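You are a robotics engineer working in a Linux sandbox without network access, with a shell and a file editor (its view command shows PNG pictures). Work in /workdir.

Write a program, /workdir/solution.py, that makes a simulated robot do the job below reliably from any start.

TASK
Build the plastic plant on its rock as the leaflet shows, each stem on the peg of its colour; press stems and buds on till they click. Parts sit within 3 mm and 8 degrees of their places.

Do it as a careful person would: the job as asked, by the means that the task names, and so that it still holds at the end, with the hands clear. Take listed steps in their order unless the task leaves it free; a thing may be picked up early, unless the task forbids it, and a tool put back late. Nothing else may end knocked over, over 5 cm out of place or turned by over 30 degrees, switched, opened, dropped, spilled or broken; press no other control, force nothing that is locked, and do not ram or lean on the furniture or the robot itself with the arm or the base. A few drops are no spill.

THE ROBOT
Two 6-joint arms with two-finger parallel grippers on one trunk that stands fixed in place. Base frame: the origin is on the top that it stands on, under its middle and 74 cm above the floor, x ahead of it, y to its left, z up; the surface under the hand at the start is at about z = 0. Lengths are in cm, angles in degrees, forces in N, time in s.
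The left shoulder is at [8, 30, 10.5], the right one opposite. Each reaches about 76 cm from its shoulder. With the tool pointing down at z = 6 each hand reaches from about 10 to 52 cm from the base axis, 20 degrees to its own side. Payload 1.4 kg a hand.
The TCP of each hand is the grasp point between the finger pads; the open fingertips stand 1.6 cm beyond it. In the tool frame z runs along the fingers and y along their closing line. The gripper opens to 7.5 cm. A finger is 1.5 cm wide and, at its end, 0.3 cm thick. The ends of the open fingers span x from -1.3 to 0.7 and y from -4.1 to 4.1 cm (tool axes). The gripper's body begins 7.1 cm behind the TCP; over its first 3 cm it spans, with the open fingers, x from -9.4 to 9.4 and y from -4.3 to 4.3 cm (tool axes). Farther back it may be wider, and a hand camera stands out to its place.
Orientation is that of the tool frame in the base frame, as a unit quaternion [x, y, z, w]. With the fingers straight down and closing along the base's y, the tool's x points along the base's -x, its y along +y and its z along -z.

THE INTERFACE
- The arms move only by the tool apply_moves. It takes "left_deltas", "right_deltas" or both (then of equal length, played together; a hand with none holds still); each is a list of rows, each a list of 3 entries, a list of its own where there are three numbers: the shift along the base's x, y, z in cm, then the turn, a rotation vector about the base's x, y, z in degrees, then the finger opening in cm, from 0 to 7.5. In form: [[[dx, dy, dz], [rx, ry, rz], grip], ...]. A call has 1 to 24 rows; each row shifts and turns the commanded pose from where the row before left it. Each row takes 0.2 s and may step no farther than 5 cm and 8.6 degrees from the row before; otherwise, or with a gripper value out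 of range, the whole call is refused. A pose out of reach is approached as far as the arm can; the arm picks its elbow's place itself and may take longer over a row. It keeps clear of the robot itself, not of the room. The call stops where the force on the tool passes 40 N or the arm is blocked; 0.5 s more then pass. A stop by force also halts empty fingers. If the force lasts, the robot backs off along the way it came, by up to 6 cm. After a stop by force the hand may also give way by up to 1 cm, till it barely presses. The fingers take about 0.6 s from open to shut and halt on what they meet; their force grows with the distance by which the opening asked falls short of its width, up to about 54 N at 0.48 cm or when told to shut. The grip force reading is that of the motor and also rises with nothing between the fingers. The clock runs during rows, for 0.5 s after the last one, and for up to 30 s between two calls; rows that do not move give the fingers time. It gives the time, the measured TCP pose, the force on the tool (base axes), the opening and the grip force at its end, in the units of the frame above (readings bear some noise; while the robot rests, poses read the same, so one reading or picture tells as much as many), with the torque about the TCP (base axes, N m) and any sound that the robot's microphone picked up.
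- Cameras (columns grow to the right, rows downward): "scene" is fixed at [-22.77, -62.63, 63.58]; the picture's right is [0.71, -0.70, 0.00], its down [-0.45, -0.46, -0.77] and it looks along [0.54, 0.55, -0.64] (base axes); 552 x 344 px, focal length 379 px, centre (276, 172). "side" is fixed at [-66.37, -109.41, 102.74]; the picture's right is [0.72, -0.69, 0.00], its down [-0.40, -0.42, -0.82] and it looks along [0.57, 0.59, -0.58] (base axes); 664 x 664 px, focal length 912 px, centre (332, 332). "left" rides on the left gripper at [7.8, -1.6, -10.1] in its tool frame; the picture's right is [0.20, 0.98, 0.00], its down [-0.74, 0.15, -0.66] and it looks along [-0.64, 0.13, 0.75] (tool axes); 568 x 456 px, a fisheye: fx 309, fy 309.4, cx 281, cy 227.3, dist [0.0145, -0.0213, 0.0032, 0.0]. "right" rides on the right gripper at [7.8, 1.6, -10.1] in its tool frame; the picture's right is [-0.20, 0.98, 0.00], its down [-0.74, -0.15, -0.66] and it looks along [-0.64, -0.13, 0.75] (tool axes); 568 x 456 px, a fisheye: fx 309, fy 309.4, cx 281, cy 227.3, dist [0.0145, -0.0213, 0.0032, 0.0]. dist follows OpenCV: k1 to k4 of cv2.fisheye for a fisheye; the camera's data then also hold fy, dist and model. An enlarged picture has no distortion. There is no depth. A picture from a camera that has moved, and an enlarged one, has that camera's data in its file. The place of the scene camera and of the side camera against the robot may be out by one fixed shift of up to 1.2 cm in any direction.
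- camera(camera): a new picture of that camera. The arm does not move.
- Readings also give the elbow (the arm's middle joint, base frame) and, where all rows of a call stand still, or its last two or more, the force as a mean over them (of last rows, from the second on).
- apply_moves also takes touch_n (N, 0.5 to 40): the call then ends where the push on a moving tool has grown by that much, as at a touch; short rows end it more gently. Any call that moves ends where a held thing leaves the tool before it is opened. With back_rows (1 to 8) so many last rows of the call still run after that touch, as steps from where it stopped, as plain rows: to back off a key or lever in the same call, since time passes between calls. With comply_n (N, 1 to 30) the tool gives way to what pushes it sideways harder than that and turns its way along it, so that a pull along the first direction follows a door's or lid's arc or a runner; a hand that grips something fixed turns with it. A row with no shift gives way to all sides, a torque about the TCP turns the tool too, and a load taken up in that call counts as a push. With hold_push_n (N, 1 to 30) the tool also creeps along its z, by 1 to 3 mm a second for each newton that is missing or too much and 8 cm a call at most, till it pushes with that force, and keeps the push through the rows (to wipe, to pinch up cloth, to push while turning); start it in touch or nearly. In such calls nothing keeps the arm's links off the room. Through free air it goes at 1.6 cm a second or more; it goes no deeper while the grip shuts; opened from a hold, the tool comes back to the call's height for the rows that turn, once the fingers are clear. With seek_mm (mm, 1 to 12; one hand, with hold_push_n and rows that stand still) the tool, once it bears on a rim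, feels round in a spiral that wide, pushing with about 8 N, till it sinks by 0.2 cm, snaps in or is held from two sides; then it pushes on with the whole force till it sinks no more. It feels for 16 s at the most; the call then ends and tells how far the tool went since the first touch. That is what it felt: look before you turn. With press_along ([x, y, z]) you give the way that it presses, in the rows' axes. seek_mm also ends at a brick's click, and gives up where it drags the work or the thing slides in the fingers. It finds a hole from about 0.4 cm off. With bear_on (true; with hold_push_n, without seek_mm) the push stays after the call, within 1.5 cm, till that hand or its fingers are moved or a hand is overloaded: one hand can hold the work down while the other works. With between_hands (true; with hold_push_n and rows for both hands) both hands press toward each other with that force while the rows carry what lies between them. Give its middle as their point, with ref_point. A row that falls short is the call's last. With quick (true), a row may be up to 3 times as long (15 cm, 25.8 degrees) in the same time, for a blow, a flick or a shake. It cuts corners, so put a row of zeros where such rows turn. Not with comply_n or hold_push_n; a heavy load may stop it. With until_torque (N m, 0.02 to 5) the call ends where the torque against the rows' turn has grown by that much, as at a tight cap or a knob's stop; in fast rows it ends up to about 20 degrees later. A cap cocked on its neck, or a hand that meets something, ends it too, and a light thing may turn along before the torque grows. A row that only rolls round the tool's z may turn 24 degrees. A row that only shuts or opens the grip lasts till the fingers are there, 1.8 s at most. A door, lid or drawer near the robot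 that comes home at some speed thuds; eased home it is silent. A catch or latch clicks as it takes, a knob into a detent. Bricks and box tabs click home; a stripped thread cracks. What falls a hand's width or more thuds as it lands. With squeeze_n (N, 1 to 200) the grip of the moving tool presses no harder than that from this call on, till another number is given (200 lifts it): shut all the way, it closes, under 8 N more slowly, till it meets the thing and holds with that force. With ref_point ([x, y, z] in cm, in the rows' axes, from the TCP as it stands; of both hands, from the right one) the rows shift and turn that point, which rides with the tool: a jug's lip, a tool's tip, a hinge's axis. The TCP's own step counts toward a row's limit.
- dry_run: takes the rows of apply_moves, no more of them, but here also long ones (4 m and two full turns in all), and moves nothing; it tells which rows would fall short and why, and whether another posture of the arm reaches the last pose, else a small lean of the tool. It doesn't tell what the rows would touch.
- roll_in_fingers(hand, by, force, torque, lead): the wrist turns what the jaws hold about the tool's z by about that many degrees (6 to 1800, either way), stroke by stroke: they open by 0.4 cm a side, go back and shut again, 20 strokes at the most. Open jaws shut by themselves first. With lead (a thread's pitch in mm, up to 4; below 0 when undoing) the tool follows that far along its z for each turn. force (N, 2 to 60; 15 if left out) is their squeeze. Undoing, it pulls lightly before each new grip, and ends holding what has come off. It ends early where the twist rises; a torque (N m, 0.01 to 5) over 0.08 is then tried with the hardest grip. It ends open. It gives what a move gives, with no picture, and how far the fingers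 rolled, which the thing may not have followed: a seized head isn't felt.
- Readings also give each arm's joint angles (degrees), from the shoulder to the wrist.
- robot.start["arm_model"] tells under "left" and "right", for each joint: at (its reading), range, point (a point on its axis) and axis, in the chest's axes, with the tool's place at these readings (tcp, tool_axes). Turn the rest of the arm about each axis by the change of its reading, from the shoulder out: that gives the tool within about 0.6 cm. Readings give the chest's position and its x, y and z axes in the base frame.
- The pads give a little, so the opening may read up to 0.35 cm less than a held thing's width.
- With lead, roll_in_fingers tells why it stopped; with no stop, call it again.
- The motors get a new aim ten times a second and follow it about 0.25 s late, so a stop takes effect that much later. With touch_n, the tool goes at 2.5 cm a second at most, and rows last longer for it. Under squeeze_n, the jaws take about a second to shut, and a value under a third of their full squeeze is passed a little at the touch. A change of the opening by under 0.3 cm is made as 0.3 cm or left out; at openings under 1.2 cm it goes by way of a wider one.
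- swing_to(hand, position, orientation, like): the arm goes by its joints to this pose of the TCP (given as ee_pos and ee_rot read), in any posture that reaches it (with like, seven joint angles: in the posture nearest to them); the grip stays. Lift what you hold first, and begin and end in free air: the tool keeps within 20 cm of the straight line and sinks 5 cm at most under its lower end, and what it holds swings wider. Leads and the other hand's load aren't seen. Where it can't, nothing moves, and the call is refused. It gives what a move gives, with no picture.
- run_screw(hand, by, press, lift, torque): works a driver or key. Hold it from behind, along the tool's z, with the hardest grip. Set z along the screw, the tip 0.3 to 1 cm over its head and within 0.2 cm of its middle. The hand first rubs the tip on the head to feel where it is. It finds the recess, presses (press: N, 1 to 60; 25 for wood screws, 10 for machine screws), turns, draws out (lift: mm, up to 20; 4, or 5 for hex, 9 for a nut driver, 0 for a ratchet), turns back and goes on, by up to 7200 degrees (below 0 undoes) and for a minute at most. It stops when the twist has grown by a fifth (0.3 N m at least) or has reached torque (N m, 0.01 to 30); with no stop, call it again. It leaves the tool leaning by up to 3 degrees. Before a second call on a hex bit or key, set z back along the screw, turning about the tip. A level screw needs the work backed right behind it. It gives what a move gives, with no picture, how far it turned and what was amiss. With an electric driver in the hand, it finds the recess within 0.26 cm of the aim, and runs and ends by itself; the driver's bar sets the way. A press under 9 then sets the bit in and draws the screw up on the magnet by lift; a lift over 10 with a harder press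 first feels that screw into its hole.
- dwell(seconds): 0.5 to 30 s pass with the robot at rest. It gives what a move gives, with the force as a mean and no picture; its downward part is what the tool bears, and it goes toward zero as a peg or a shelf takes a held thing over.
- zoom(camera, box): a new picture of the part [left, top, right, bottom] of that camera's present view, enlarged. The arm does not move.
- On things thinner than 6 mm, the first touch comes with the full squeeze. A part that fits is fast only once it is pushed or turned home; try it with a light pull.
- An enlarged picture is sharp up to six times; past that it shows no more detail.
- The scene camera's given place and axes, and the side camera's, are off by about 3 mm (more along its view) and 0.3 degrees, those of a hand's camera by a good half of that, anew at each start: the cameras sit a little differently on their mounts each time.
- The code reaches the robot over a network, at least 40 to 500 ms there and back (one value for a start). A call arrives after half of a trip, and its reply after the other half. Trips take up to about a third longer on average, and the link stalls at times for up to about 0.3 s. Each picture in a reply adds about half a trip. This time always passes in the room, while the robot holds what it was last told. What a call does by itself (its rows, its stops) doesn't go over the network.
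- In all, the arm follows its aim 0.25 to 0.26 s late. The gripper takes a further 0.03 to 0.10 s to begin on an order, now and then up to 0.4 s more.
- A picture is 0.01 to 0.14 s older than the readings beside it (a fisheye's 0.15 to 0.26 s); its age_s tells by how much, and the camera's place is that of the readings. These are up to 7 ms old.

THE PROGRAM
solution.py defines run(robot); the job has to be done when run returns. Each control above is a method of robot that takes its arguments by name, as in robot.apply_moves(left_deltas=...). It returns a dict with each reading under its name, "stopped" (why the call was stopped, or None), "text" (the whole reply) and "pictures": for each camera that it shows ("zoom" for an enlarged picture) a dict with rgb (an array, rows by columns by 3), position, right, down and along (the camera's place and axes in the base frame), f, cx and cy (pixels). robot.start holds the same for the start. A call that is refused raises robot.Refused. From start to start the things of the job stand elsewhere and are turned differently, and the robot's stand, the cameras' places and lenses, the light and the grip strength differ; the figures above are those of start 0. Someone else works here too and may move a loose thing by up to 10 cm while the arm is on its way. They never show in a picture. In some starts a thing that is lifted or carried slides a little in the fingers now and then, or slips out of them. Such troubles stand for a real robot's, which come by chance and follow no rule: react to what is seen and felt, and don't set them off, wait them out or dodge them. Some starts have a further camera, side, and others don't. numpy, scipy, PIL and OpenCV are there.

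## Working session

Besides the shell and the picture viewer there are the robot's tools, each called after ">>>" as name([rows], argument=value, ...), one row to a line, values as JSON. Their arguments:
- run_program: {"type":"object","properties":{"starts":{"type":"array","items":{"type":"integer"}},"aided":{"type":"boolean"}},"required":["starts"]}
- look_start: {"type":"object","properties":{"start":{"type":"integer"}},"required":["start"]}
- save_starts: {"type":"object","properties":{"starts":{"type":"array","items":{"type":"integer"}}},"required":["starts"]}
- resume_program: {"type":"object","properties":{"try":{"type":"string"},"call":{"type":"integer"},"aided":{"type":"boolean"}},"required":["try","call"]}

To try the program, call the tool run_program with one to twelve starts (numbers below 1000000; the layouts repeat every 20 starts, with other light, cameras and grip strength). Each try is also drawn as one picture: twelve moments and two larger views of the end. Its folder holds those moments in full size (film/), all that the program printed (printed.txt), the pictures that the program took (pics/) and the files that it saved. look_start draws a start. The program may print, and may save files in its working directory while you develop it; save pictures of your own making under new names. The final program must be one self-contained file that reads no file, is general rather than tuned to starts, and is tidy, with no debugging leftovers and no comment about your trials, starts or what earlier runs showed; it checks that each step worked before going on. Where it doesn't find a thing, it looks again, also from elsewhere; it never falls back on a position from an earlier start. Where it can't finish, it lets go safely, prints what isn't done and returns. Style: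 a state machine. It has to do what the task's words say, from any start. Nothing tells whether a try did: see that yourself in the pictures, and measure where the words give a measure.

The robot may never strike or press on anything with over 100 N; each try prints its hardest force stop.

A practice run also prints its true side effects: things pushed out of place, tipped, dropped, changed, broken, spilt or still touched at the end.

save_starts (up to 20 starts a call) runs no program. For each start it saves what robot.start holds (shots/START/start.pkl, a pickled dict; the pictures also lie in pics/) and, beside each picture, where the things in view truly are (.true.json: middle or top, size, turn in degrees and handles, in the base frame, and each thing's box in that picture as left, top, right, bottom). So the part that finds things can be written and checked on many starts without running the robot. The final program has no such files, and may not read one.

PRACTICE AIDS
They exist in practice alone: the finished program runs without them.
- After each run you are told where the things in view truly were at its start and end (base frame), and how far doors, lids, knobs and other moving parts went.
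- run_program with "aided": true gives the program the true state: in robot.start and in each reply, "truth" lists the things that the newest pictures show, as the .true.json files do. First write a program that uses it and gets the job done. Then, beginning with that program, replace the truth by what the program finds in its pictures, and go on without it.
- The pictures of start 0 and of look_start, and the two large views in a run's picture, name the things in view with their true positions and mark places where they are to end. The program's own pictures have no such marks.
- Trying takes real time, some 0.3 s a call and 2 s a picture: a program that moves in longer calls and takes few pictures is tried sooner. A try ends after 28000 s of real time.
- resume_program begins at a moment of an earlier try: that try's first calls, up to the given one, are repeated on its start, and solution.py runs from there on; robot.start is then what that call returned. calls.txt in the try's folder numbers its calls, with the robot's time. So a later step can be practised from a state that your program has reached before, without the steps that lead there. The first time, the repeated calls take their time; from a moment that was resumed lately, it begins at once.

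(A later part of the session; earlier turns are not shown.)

View /workdir/tmp/a.png

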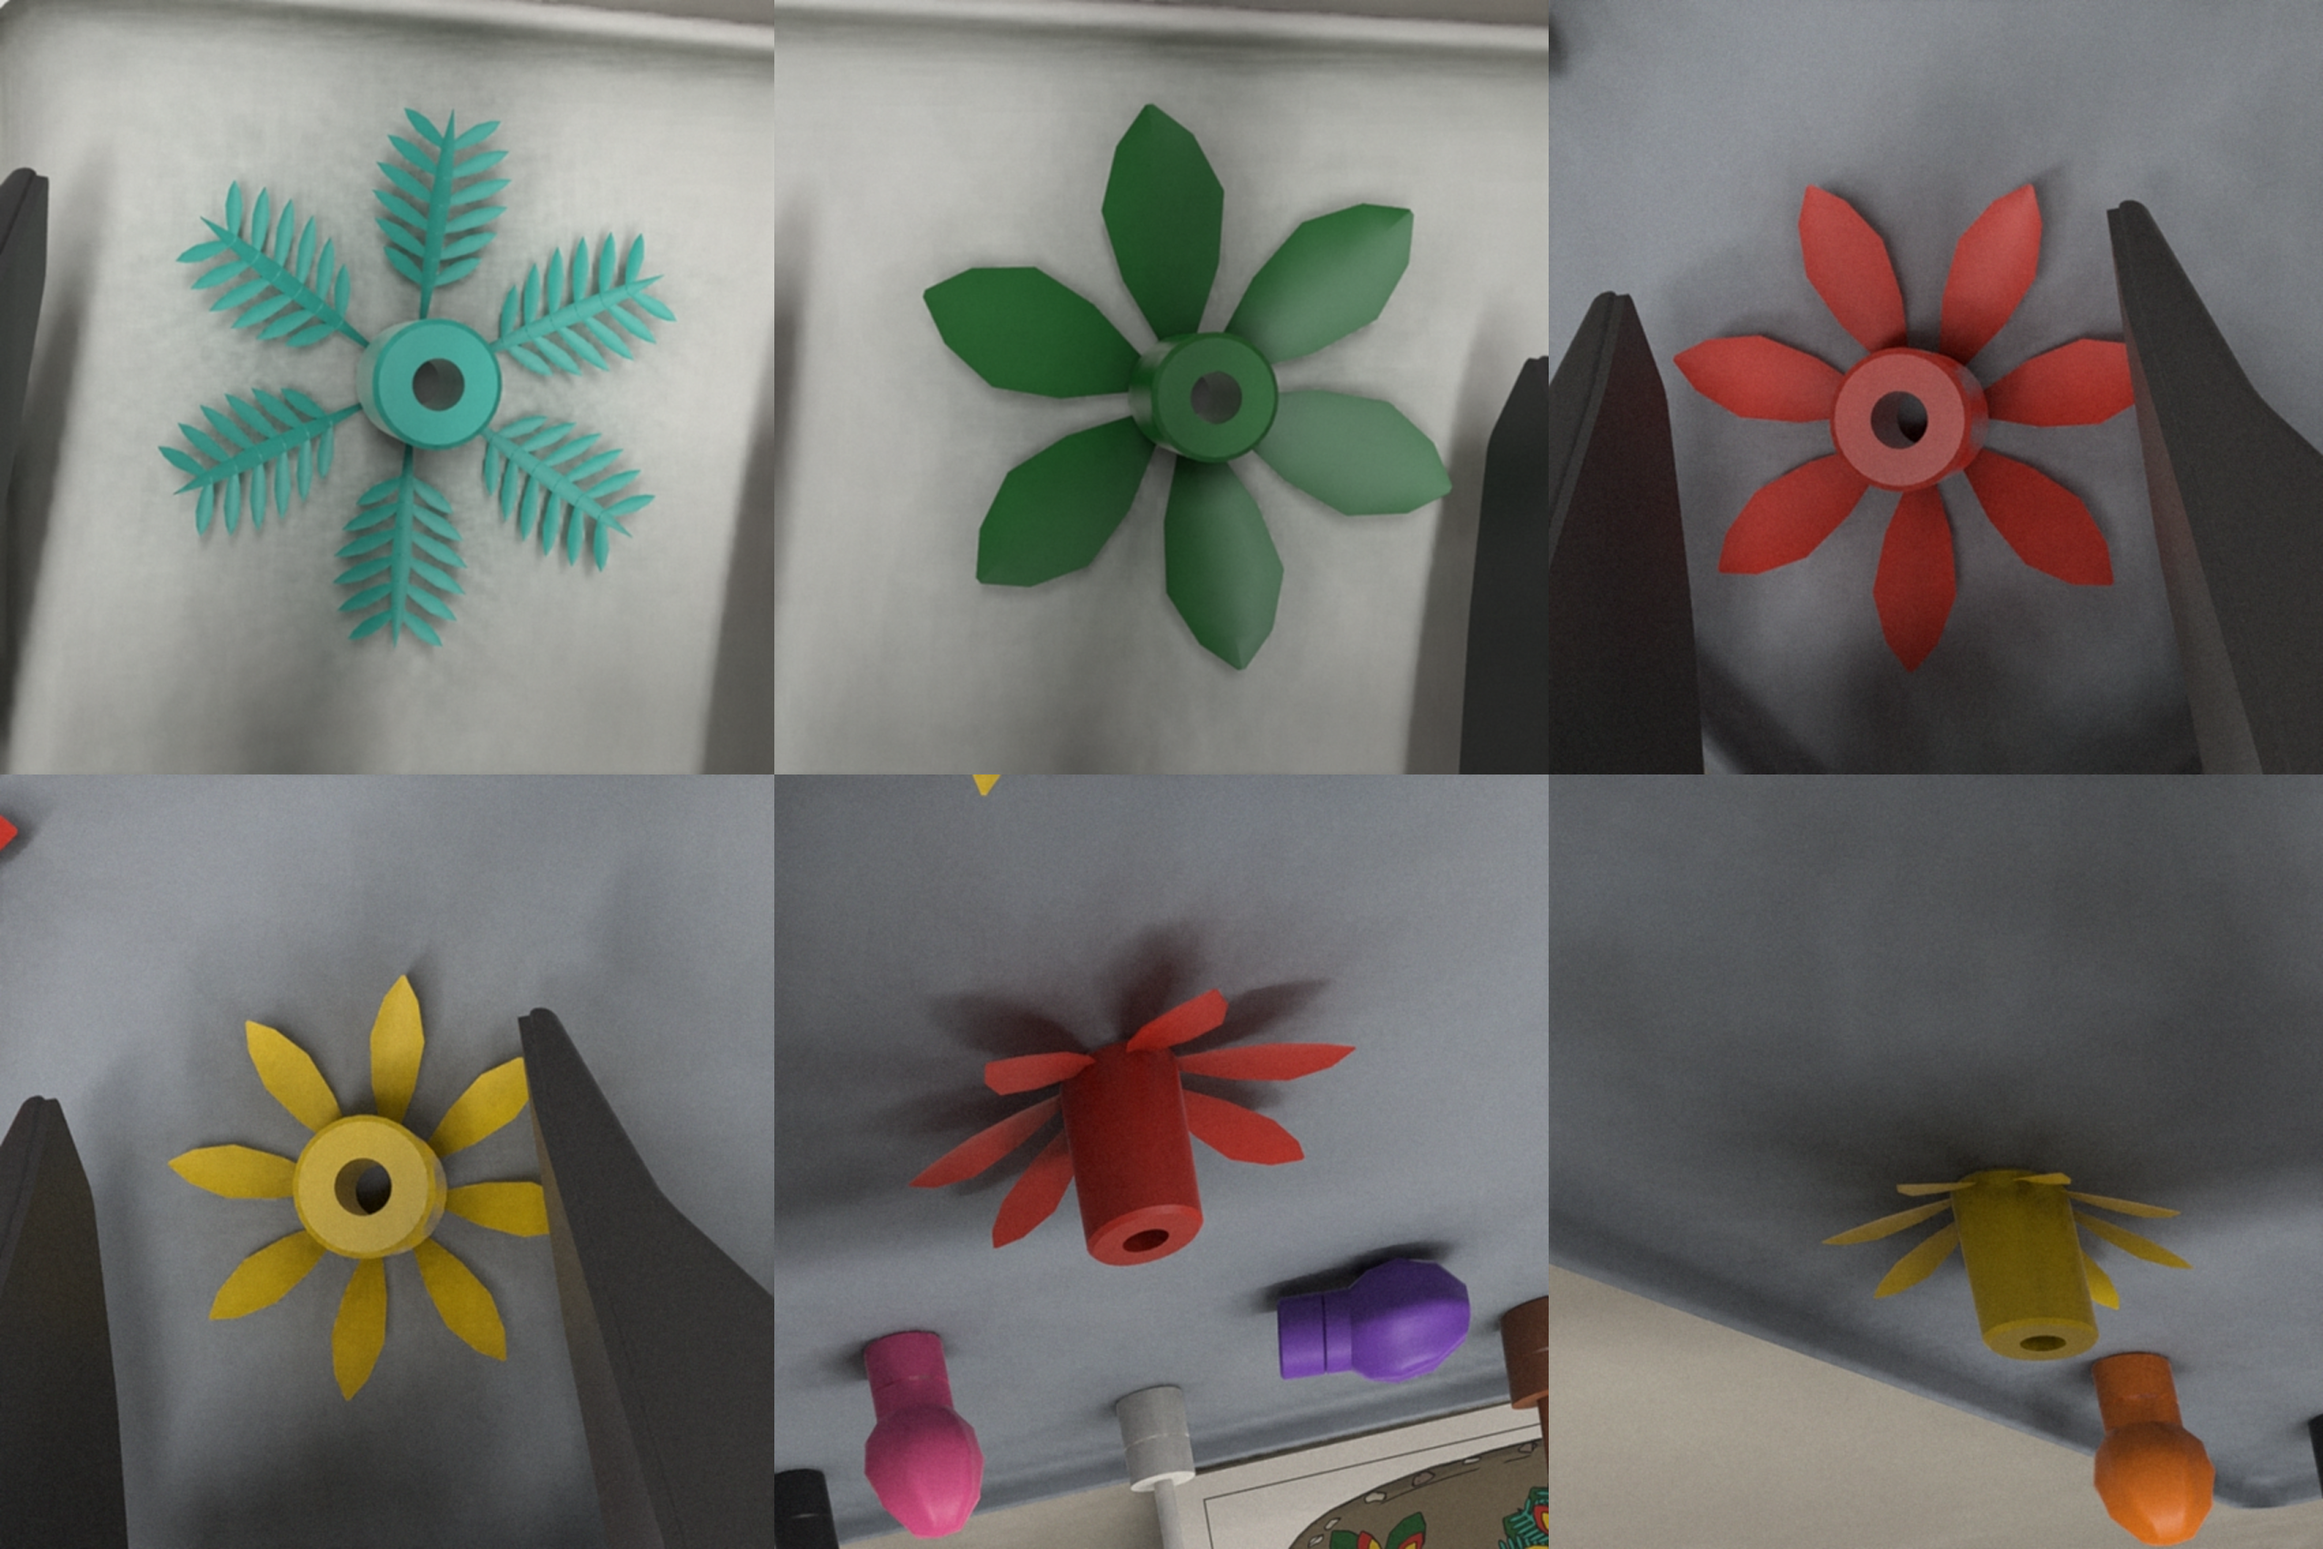

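```bash
cd /workdir; ls; ls dev runs; cat dev/xlib.py
```

```text
dev
pics
runs
shots
solution.py
start0
tmp
dev:
a2.py
a3.py
a4.py
a5.py
a6.py
a7.py
a8.py
e1.py
e2.py
e3.py
e4.py
e5.py
kin.py
mont.py
plot.py
xlib.py

runs:
002_start6
003_start7
004_start7
005_start7
006_start2
007_start2
008_start2
009_start2
010_start2
import numpy as np, pickle, cv2
from scipy.spatial.transform import Rotation as Rot
np.set_printoptions(precision=2,suppress=True,linewidth=200)
def down(yaw=0,pitch=0,roll=0):
    return Rot.from_euler('ZYX',[yaw,-pitch,roll],degrees=True).as_matrix()@np.diag([-1.,1,-1])
def proj(p, X):
    d=np.asarray(X,float)-p['position']
    x,y,z=d@p['right'],d@p['down'],d@p['along']
    if p.get('model')=='fisheye':
        r=np.hypot(x,y)+1e-12; th=np.arctan2(r,z); k=p['dist']
        td=th*(1+k[0]*th**2+k[1]*th**4+k[2]*th**6+k[3]*th**8)
        return np.stack([p['cx']+p['f']*td*x/r,p['cy']+p['fy']*td*y/r],-1)
    return np.stack([p['cx']+p['f']*x/z,p['cy']+p['f']*y/z],-1)
class X:
    def __init__(s,robot):
        s.r=robot; s.s=robot.start; s.grip={'left':7.5,'right':7.5}; s.log=[]
    def pose(s,h): return np.array(s.s[h+'_ee_pos']),Rot.from_quat(s.s[h+'_ee_rot']).as_matrix()
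    def rows(s,h,rows,**kw):
        r=s.r.apply_moves(**{h+'_deltas':rows},**kw); s.s=r
        s.grip[h]=rows[-1][2]
        extra=[l for l in r['text'].split('\n') if not (l.startswith(('left_','right_','chest','t:')) or 'joints allow' in l)]
        if r['stopped'] or extra: print('   >>',r['stopped'],extra)
        return r
    def step(s,h,d,rv=(0,0,0),grip=None,n=None,**kw):
        d=np.array(d,float); rv=np.array(rv,float); g=s.grip[h] if grip is None else grip
        n=n or int(max(1,np.ceil(np.linalg.norm(d)/3),np.ceil(np.linalg.norm(rv)/7)))
        return s.rows(h,[[(d/n).tolist(),(rv/n).tolist(),g]]*n,**kw)
    def go(s,h,p,R=None,grip=None,**kw):
        x,Rc=s.pose(h); R=Rc if R is None else R
        return s.step(h,np.array(p)-x,Rot.from_matrix(R@Rc.T).as_rotvec(degrees=True),grip,**kw)
    def show(s,h,t=''):
        x,R=s.pose(h); print(t,h,'t',s.s['t'],x,Rot.from_matrix(R@np.diag([-1.,1,-1])).as_euler('ZYX',degrees=True),'F',s.s[h+'_force'],'q',s.s[h+'_joint angles'],'w',s.s[h+'_gripper_width'],s.s[h+'_grip_force'])
    def cam(s,c): return s.r.camera(camera=c)['pictures'][c]
    def zoom(s,c,u,h):
        return s.r.zoom(camera=c,box=[int(u[0]-h),int(u[1]-h*.8),int(u[0]+h),int(u[1]+h*.8)])['pictures']['zoom']
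def rx(a): c,s=np.cos(np.radians(a)),np.sin(np.radians(a)); return np.array([[1,0,0],[0,c,-s],[0,s,c]])
def ry(a): c,s=np.cos(np.radians(a)),np.sin(np.radians(a)); return np.array([[c,0,s],[0,1,0],[-s,0,c]])
def rz(a): c,s=np.cos(np.radians(a)),np.sin(np.radians(a)); return np.array([[c,-s,0],[s,c,0],[0,0,1]])
R0=np.array([[0,0,1],[0,1,0],[-1,0,0.]])
class Kin:
    idx=[0,1,3,4,5,6]
    rng=np.array([[-148,173],[-88,118],[2,175],[-88,88],[2,178],[-118,118.]])
    def __init__(s,h): s.s=1 if h=='right' else -1; s.base=np.array([6,-30*s.s,10.5])
    def fk(s,q,full=False):
        A=rz(s.s*q[0]); p1=s.base+A@[2,0,0]; B=A@ry(q[1]); p2=p1+B@[0,0,26.4]; C=B@ry(q[2]-90); p3=p2+C@[24.5,0,6.0]
        D=C@ry(q[3]); p4=p3+D@[7.4,0,0]; E=D@rz(-s.s*(q[4]-90)); R=E@rx(s.s*q[5])@R0; x=p4+R@[4.4,0,16.63]
        if full: return x,R,np.array([s.base,p1,p2,p3,p4,p4]),np.array([s.s*A[:,2],A[:,1],A[:,1],A[:,1],-s.s*D[:,2],s.s*E[:,0]])
        return x,R
    def ik(s,x,R,q=None):
        w=np.asarray(x)-R@[4.4,0,16.63]-s.base; az=np.degrees(np.arctan2(w[1],w[0])); M=rz(-az)@R@R0.T
        pit=np.degrees(np.arctan2(-M[2,0],M[0,0])); N=ry(-pit)@M; yw=np.degrees(np.arctan2(N[1,0],N[0,0])); N=rz(-yw)@N; ro=np.degrees(np.arctan2(N[2,1],N[1,1]))
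        u=np.hypot(w[0],w[1])-2-7.4*np.cos(np.radians(pit)); v=w[2]+7.4*np.sin(np.radians(pit))
        L1,L2=26.4,np.hypot(24.5,6); c=(u*u+v*v-L1*L1-L2*L2)/(2*L1*L2); e=np.arccos(np.clip(c,-1,1))
        q1=np.degrees(np.arctan2(u,v)-np.arctan2(L2*np.sin(e),L1+L2*np.cos(e))); q2=np.degrees(e+np.arctan2(6,24.5))
        return np.array([s.s*az,q1,q2,pit-q1-q2+90,90-s.s*yw,s.s*ro]),max(0,abs(c)-1)*10
class A:
    def __init__(s,robot,h,log):
        s.r=robot; s.h=h; s.s=robot.start; s.grip=7.5; s.log=log
        s.k=Kin(h)
        s.x,s.R=s.pose(); s.qc=s.k.ik(s.x,s.R)[0]
    def q(s): return np.array(s.s[s.h+'_joint angles'])[s.k.idx]
    def pose(s): return np.array(s.s[s.h+'_ee_pos']),Rot.from_quat(s.s[s.h+'_ee_rot']).as_matrix()
    def send(s,poses,grip=None,tag='',**kw):
        if grip is not None: s.grip=grip
        rows=[]
        for x,R in poses:
            q,e=s.k.ik(x,R)
            if e>0 or (q<s.k.rng[:,0]).any() or (q>s.k.rng[:,1]).any(): print('UNREACH',x,q,e)
            rows.append([(x-s.x).tolist(),Rot.from_matrix(R@s.R.T).as_rotvec(degrees=True).tolist(),s.grip]); s.x,s.R=x,R
        for i in range(0,len(rows),24):
            r=s.r.apply_moves(**{s.h+'_deltas':rows[i:i+24]},**kw); s.s=r
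            extra=[l for l in r['text'].split('\n') if not (l.startswith(('left_','right_','chest','t:')) or 'joints allow' in l)]
            if r['stopped'] or extra: print('   >>',r['stopped'],extra)
        s.qc=s.k.ik(s.x,s.R,s.q())[0]
        s.log.append(dict(h=s.h,tag=tag,qc=s.qc.copy(),xc=s.x.copy(),Rc=s.R.copy(),r={k:v for k,v in r.items() if k!='pictures'}))
        return r
    def goq(s,q,n=None,hold=0,**kw):
        q=np.array(q,float); x,R=s.k.fk(q)
        n=n or int(max(1,np.ceil(np.linalg.norm(x-s.x)/3),np.ceil(np.abs(q-s.qc).sum()/7)))
        P=[s.k.fk(s.qc+(q-s.qc)*(i+1)/n) for i in range(n)]
        return s.send(P+P[-1:]*hold,**kw)
    def go(s,x,R=None,n=None,hold=0,**kw):
        x=np.array(x,float); R=s.R if R is None else R; rv=Rot.from_matrix(R@s.R.T).as_rotvec()
        n=n or int(max(1,np.ceil(np.linalg.norm(x-s.x)/2.5),np.ceil(np.degrees(np.linalg.norm(rv))/6)))
        P=[(s.x+(x-s.x)*(i+1)/n,Rot.from_rotvec(rv*(i+1)/n).as_matrix()@s.R) for i in range(n)]
        return s.send(P+P[-1:]*hold,**kw)
    def show(s,t=''):
        h=s.h; x,R=s.pose(); print(t,h,'t',s.s['t'],x,'cmd',s.x,'dq',s.qc-s.q(),'F',s.s[h+'_force'],'q',s.q(),'w',s.s[h+'_gripper_width'],s.s[h+'_grip_force'])
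    def cam(s,c=None,tag=''):
        c=c or s.h; r=s.r.camera(camera=c); p=r['pictures'][c]; s.log.append(dict(h=s.h,tag=tag,cam=c,pic=p,truth=r.get('truth'),r={k:v for k,v in s.s.items() if k!='pictures'})); return p
    def zoom(s,u,hw,c=None,tag=''):
        c=c or s.h
        W,H={'side':(664,664),'scene':(552,344)}.get(c,(568,456)); u=np.clip(u,hw,[W-hw,H-hw])
        r=s.r.zoom(camera=c,box=[int(u[0]-hw),int(u[1]-hw),int(u[0]+hw),int(u[1]+hw)]); p=r['pictures']['zoom']
        s.log.append(dict(h=s.h,tag=tag,cam='zoom',pic=p,truth=r.get('truth'),r={k:v for k,v in s.s.items() if k!='pictures'})); return p
def lean(a,x,rel,pitch=-38):
    az=np.degrees(np.arctan2(x[1]-a.k.base[1],x[0]-6)); return down(az+rel,pitch)
def goik(a,x,R,seed=None,**kw):
    q,e=a.k.ik(np.array(x,float),R,a.qc if seed is None else seed)
    m=np.minimum(q-a.k.rng[:,0],a.k.rng[:,1]-q)
    if e>0.01 or m.min()<0: print('BAD IK',x,q,e)
    return a.goq(q,**kw)
def zoomat(a,p,X,w,tag=''):
    u=proj(p,X); d=np.linalg.norm(X-p['position']); hw=max(38,w*309/d)
    return a.zoom(u,hw,tag=tag)
```

View /workdir/start0/pics/000_side.png

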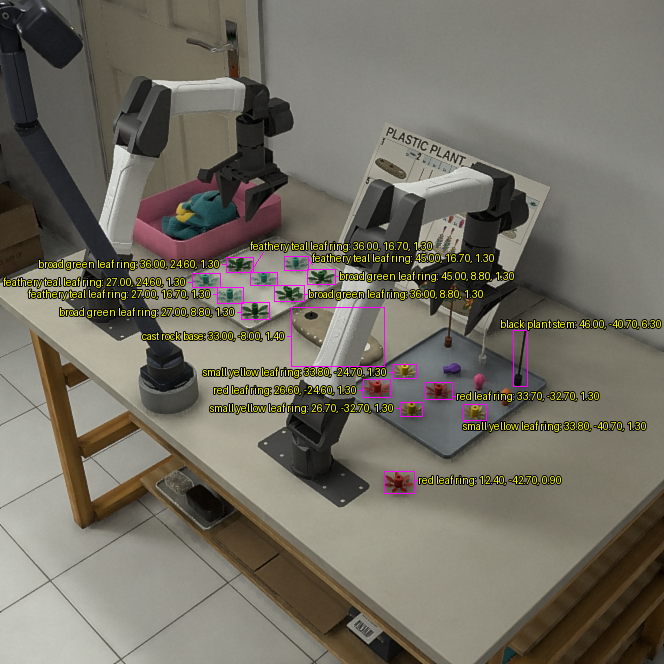

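View /workdir/start0/pics/000_scene.png

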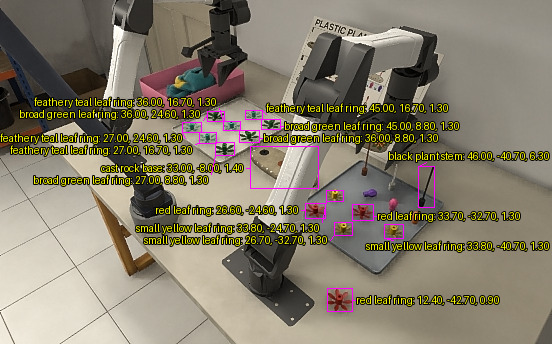

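```bash
cd /workdir; ls runs/005_start7/pics | head -50; cat dev/mont.py; cat dev/plot.py; ls runs/008_start2/pics | wc -l
```

```text
000_left.json
000_left.png
000_right.json
000_right.png
000_scene.json
000_scene.png
000_side.json
000_side.png
020_left.json
020_left.png
021_zoom.json
021_zoom.png
022_zoom.json
022_zoom.png
023_zoom.json
023_zoom.png
025_zoom.json
025_zoom.png
026_zoom.json
026_zoom.png
027_zoom.json
027_zoom.png
033_right.json
033_right.png
034_zoom.json
034_zoom.png
035_zoom.json
035_zoom.png
037_zoom.json
037_zoom.png
038_zoom.json
038_zoom.png
039_zoom.json
039_zoom.png
040_zoom.json
040_zoom.png
import sys,glob,cv2,numpy as np,os
# usage: mont.py run [cols] [from] [to] [scale] [filter]
run=sorted(glob.glob(f'/workdir/runs/{int(sys.argv[1]):03d}_*'))[0]
cols=int(sys.argv[2]) if len(sys.argv)>2 else 3
a=int(sys.argv[3]) if len(sys.argv)>3 else 1
b=int(sys.argv[4]) if len(sys.argv)>4 else 99999
sc=float(sys.argv[5]) if len(sys.argv)>5 else 1
flt=sys.argv[6] if len(sys.argv)>6 else ''
fs=[f for f in glob.glob(run+'/pics/*.png') if a<=int(os.path.basename(f).split('_')[0])<=b and flt in os.path.basename(f)]
fs.sort(key=lambda f:int(os.path.basename(f).split('_')[0]))
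W,H=int(568*sc),int(456*sc)
ims=[]
for f in fs:
    im=cv2.imread(f); s=min(W/im.shape[1],H/im.shape[0]); im=cv2.resize(im,None,fx=s,fy=s,interpolation=cv2.INTER_AREA)
    o=np.zeros((H,W,3),np.uint8); o[:im.shape[0],:im.shape[1]]=im[:H,:W]
    cv2.putText(o,os.path.basename(f)[:-4],(3,14),0,.5,(0,255,255),1); ims.append(o)
while len(ims)%cols: ims.append(ims[0]*0)
cv2.imwrite('/workdir/tmp/m.png',np.vstack([np.hstack(ims[i:i+cols]) for i in range(0,len(ims),cols)]))
print(len(fs))
import numpy as np, cv2
COL=[(200,0,0),(0,0,220),(0,150,0),(0,150,200),(180,0,180),(90,90,90),(200,200,0),(0,0,0)]
def panel(series,title='',W=420,H=320,line=True,xl=None,yl=None):
    im=np.full((H,W,3),255,np.uint8)
    xs=np.concatenate([np.asarray(s[0],float) for s in series]); ys=np.concatenate([np.asarray(s[1],float) for s in series])
    x0,x1=xl or (np.nanmin(xs),np.nanmax(xs)); y0,y1=yl or (np.nanmin(ys),np.nanmax(ys))
    if x1==x0:x1+=1
    if y1==y0:y1+=1
    f=lambda x,y:(int(50+(x-x0)/(x1-x0)*(W-60)),int(H-25-(y-y0)/(y1-y0)*(H-45)))
    for t in np.linspace(0,1,5):
        x=x0+t*(x1-x0); y=y0+t*(y1-y0)
        cv2.line(im,f(x,y0),f(x,y1),(225,)*3); cv2.line(im,f(x0,y),f(x1,y),(225,)*3)
        cv2.putText(im,f'{x:.3g}',(f(x,y0)[0]-14,H-8),0,.35,(0,0,0)); cv2.putText(im,f'{y:.3g}',(2,f(x0,y)[1]+4),0,.35,(0,0,0))
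    for i,s in enumerate(series):
        P=[f(a,b) for a,b in zip(s[0],s[1]) if np.isfinite(a) and np.isfinite(b)]
        for k,p in enumerate(P):
            cv2.circle(im,p,2,COL[i%8],-1)
            if line and k: cv2.line(im,P[k-1],p,COL[i%8],1,cv2.LINE_AA)
    cv2.putText(im,title,(55,13),0,.45,(0,0,0)); return im
def grid(ims,cols,fn='/workdir/tmp/p.png'):
    ims=list(ims)
    while len(ims)%cols: ims.append(ims[0]*0+255)
    cv2.imwrite(fn,np.vstack([np.hstack(ims[i:i+cols]) for i in range(0,len(ims),cols)]))
88
```

```bash
cd /workdir; python3 dev/mont.py 5 3 21 27 1.0 zoom; cp tmp/m.png tmp/m1.png; python3 dev/mont.py 8 4 40 63 0.75 zoom; cp tmp/m.png tmp/m2.png;  python3 dev/mont.py 8 4 8 20 0.75 ; cp tmp/m.png tmp/m3.png
```

```text
6
14
8
```

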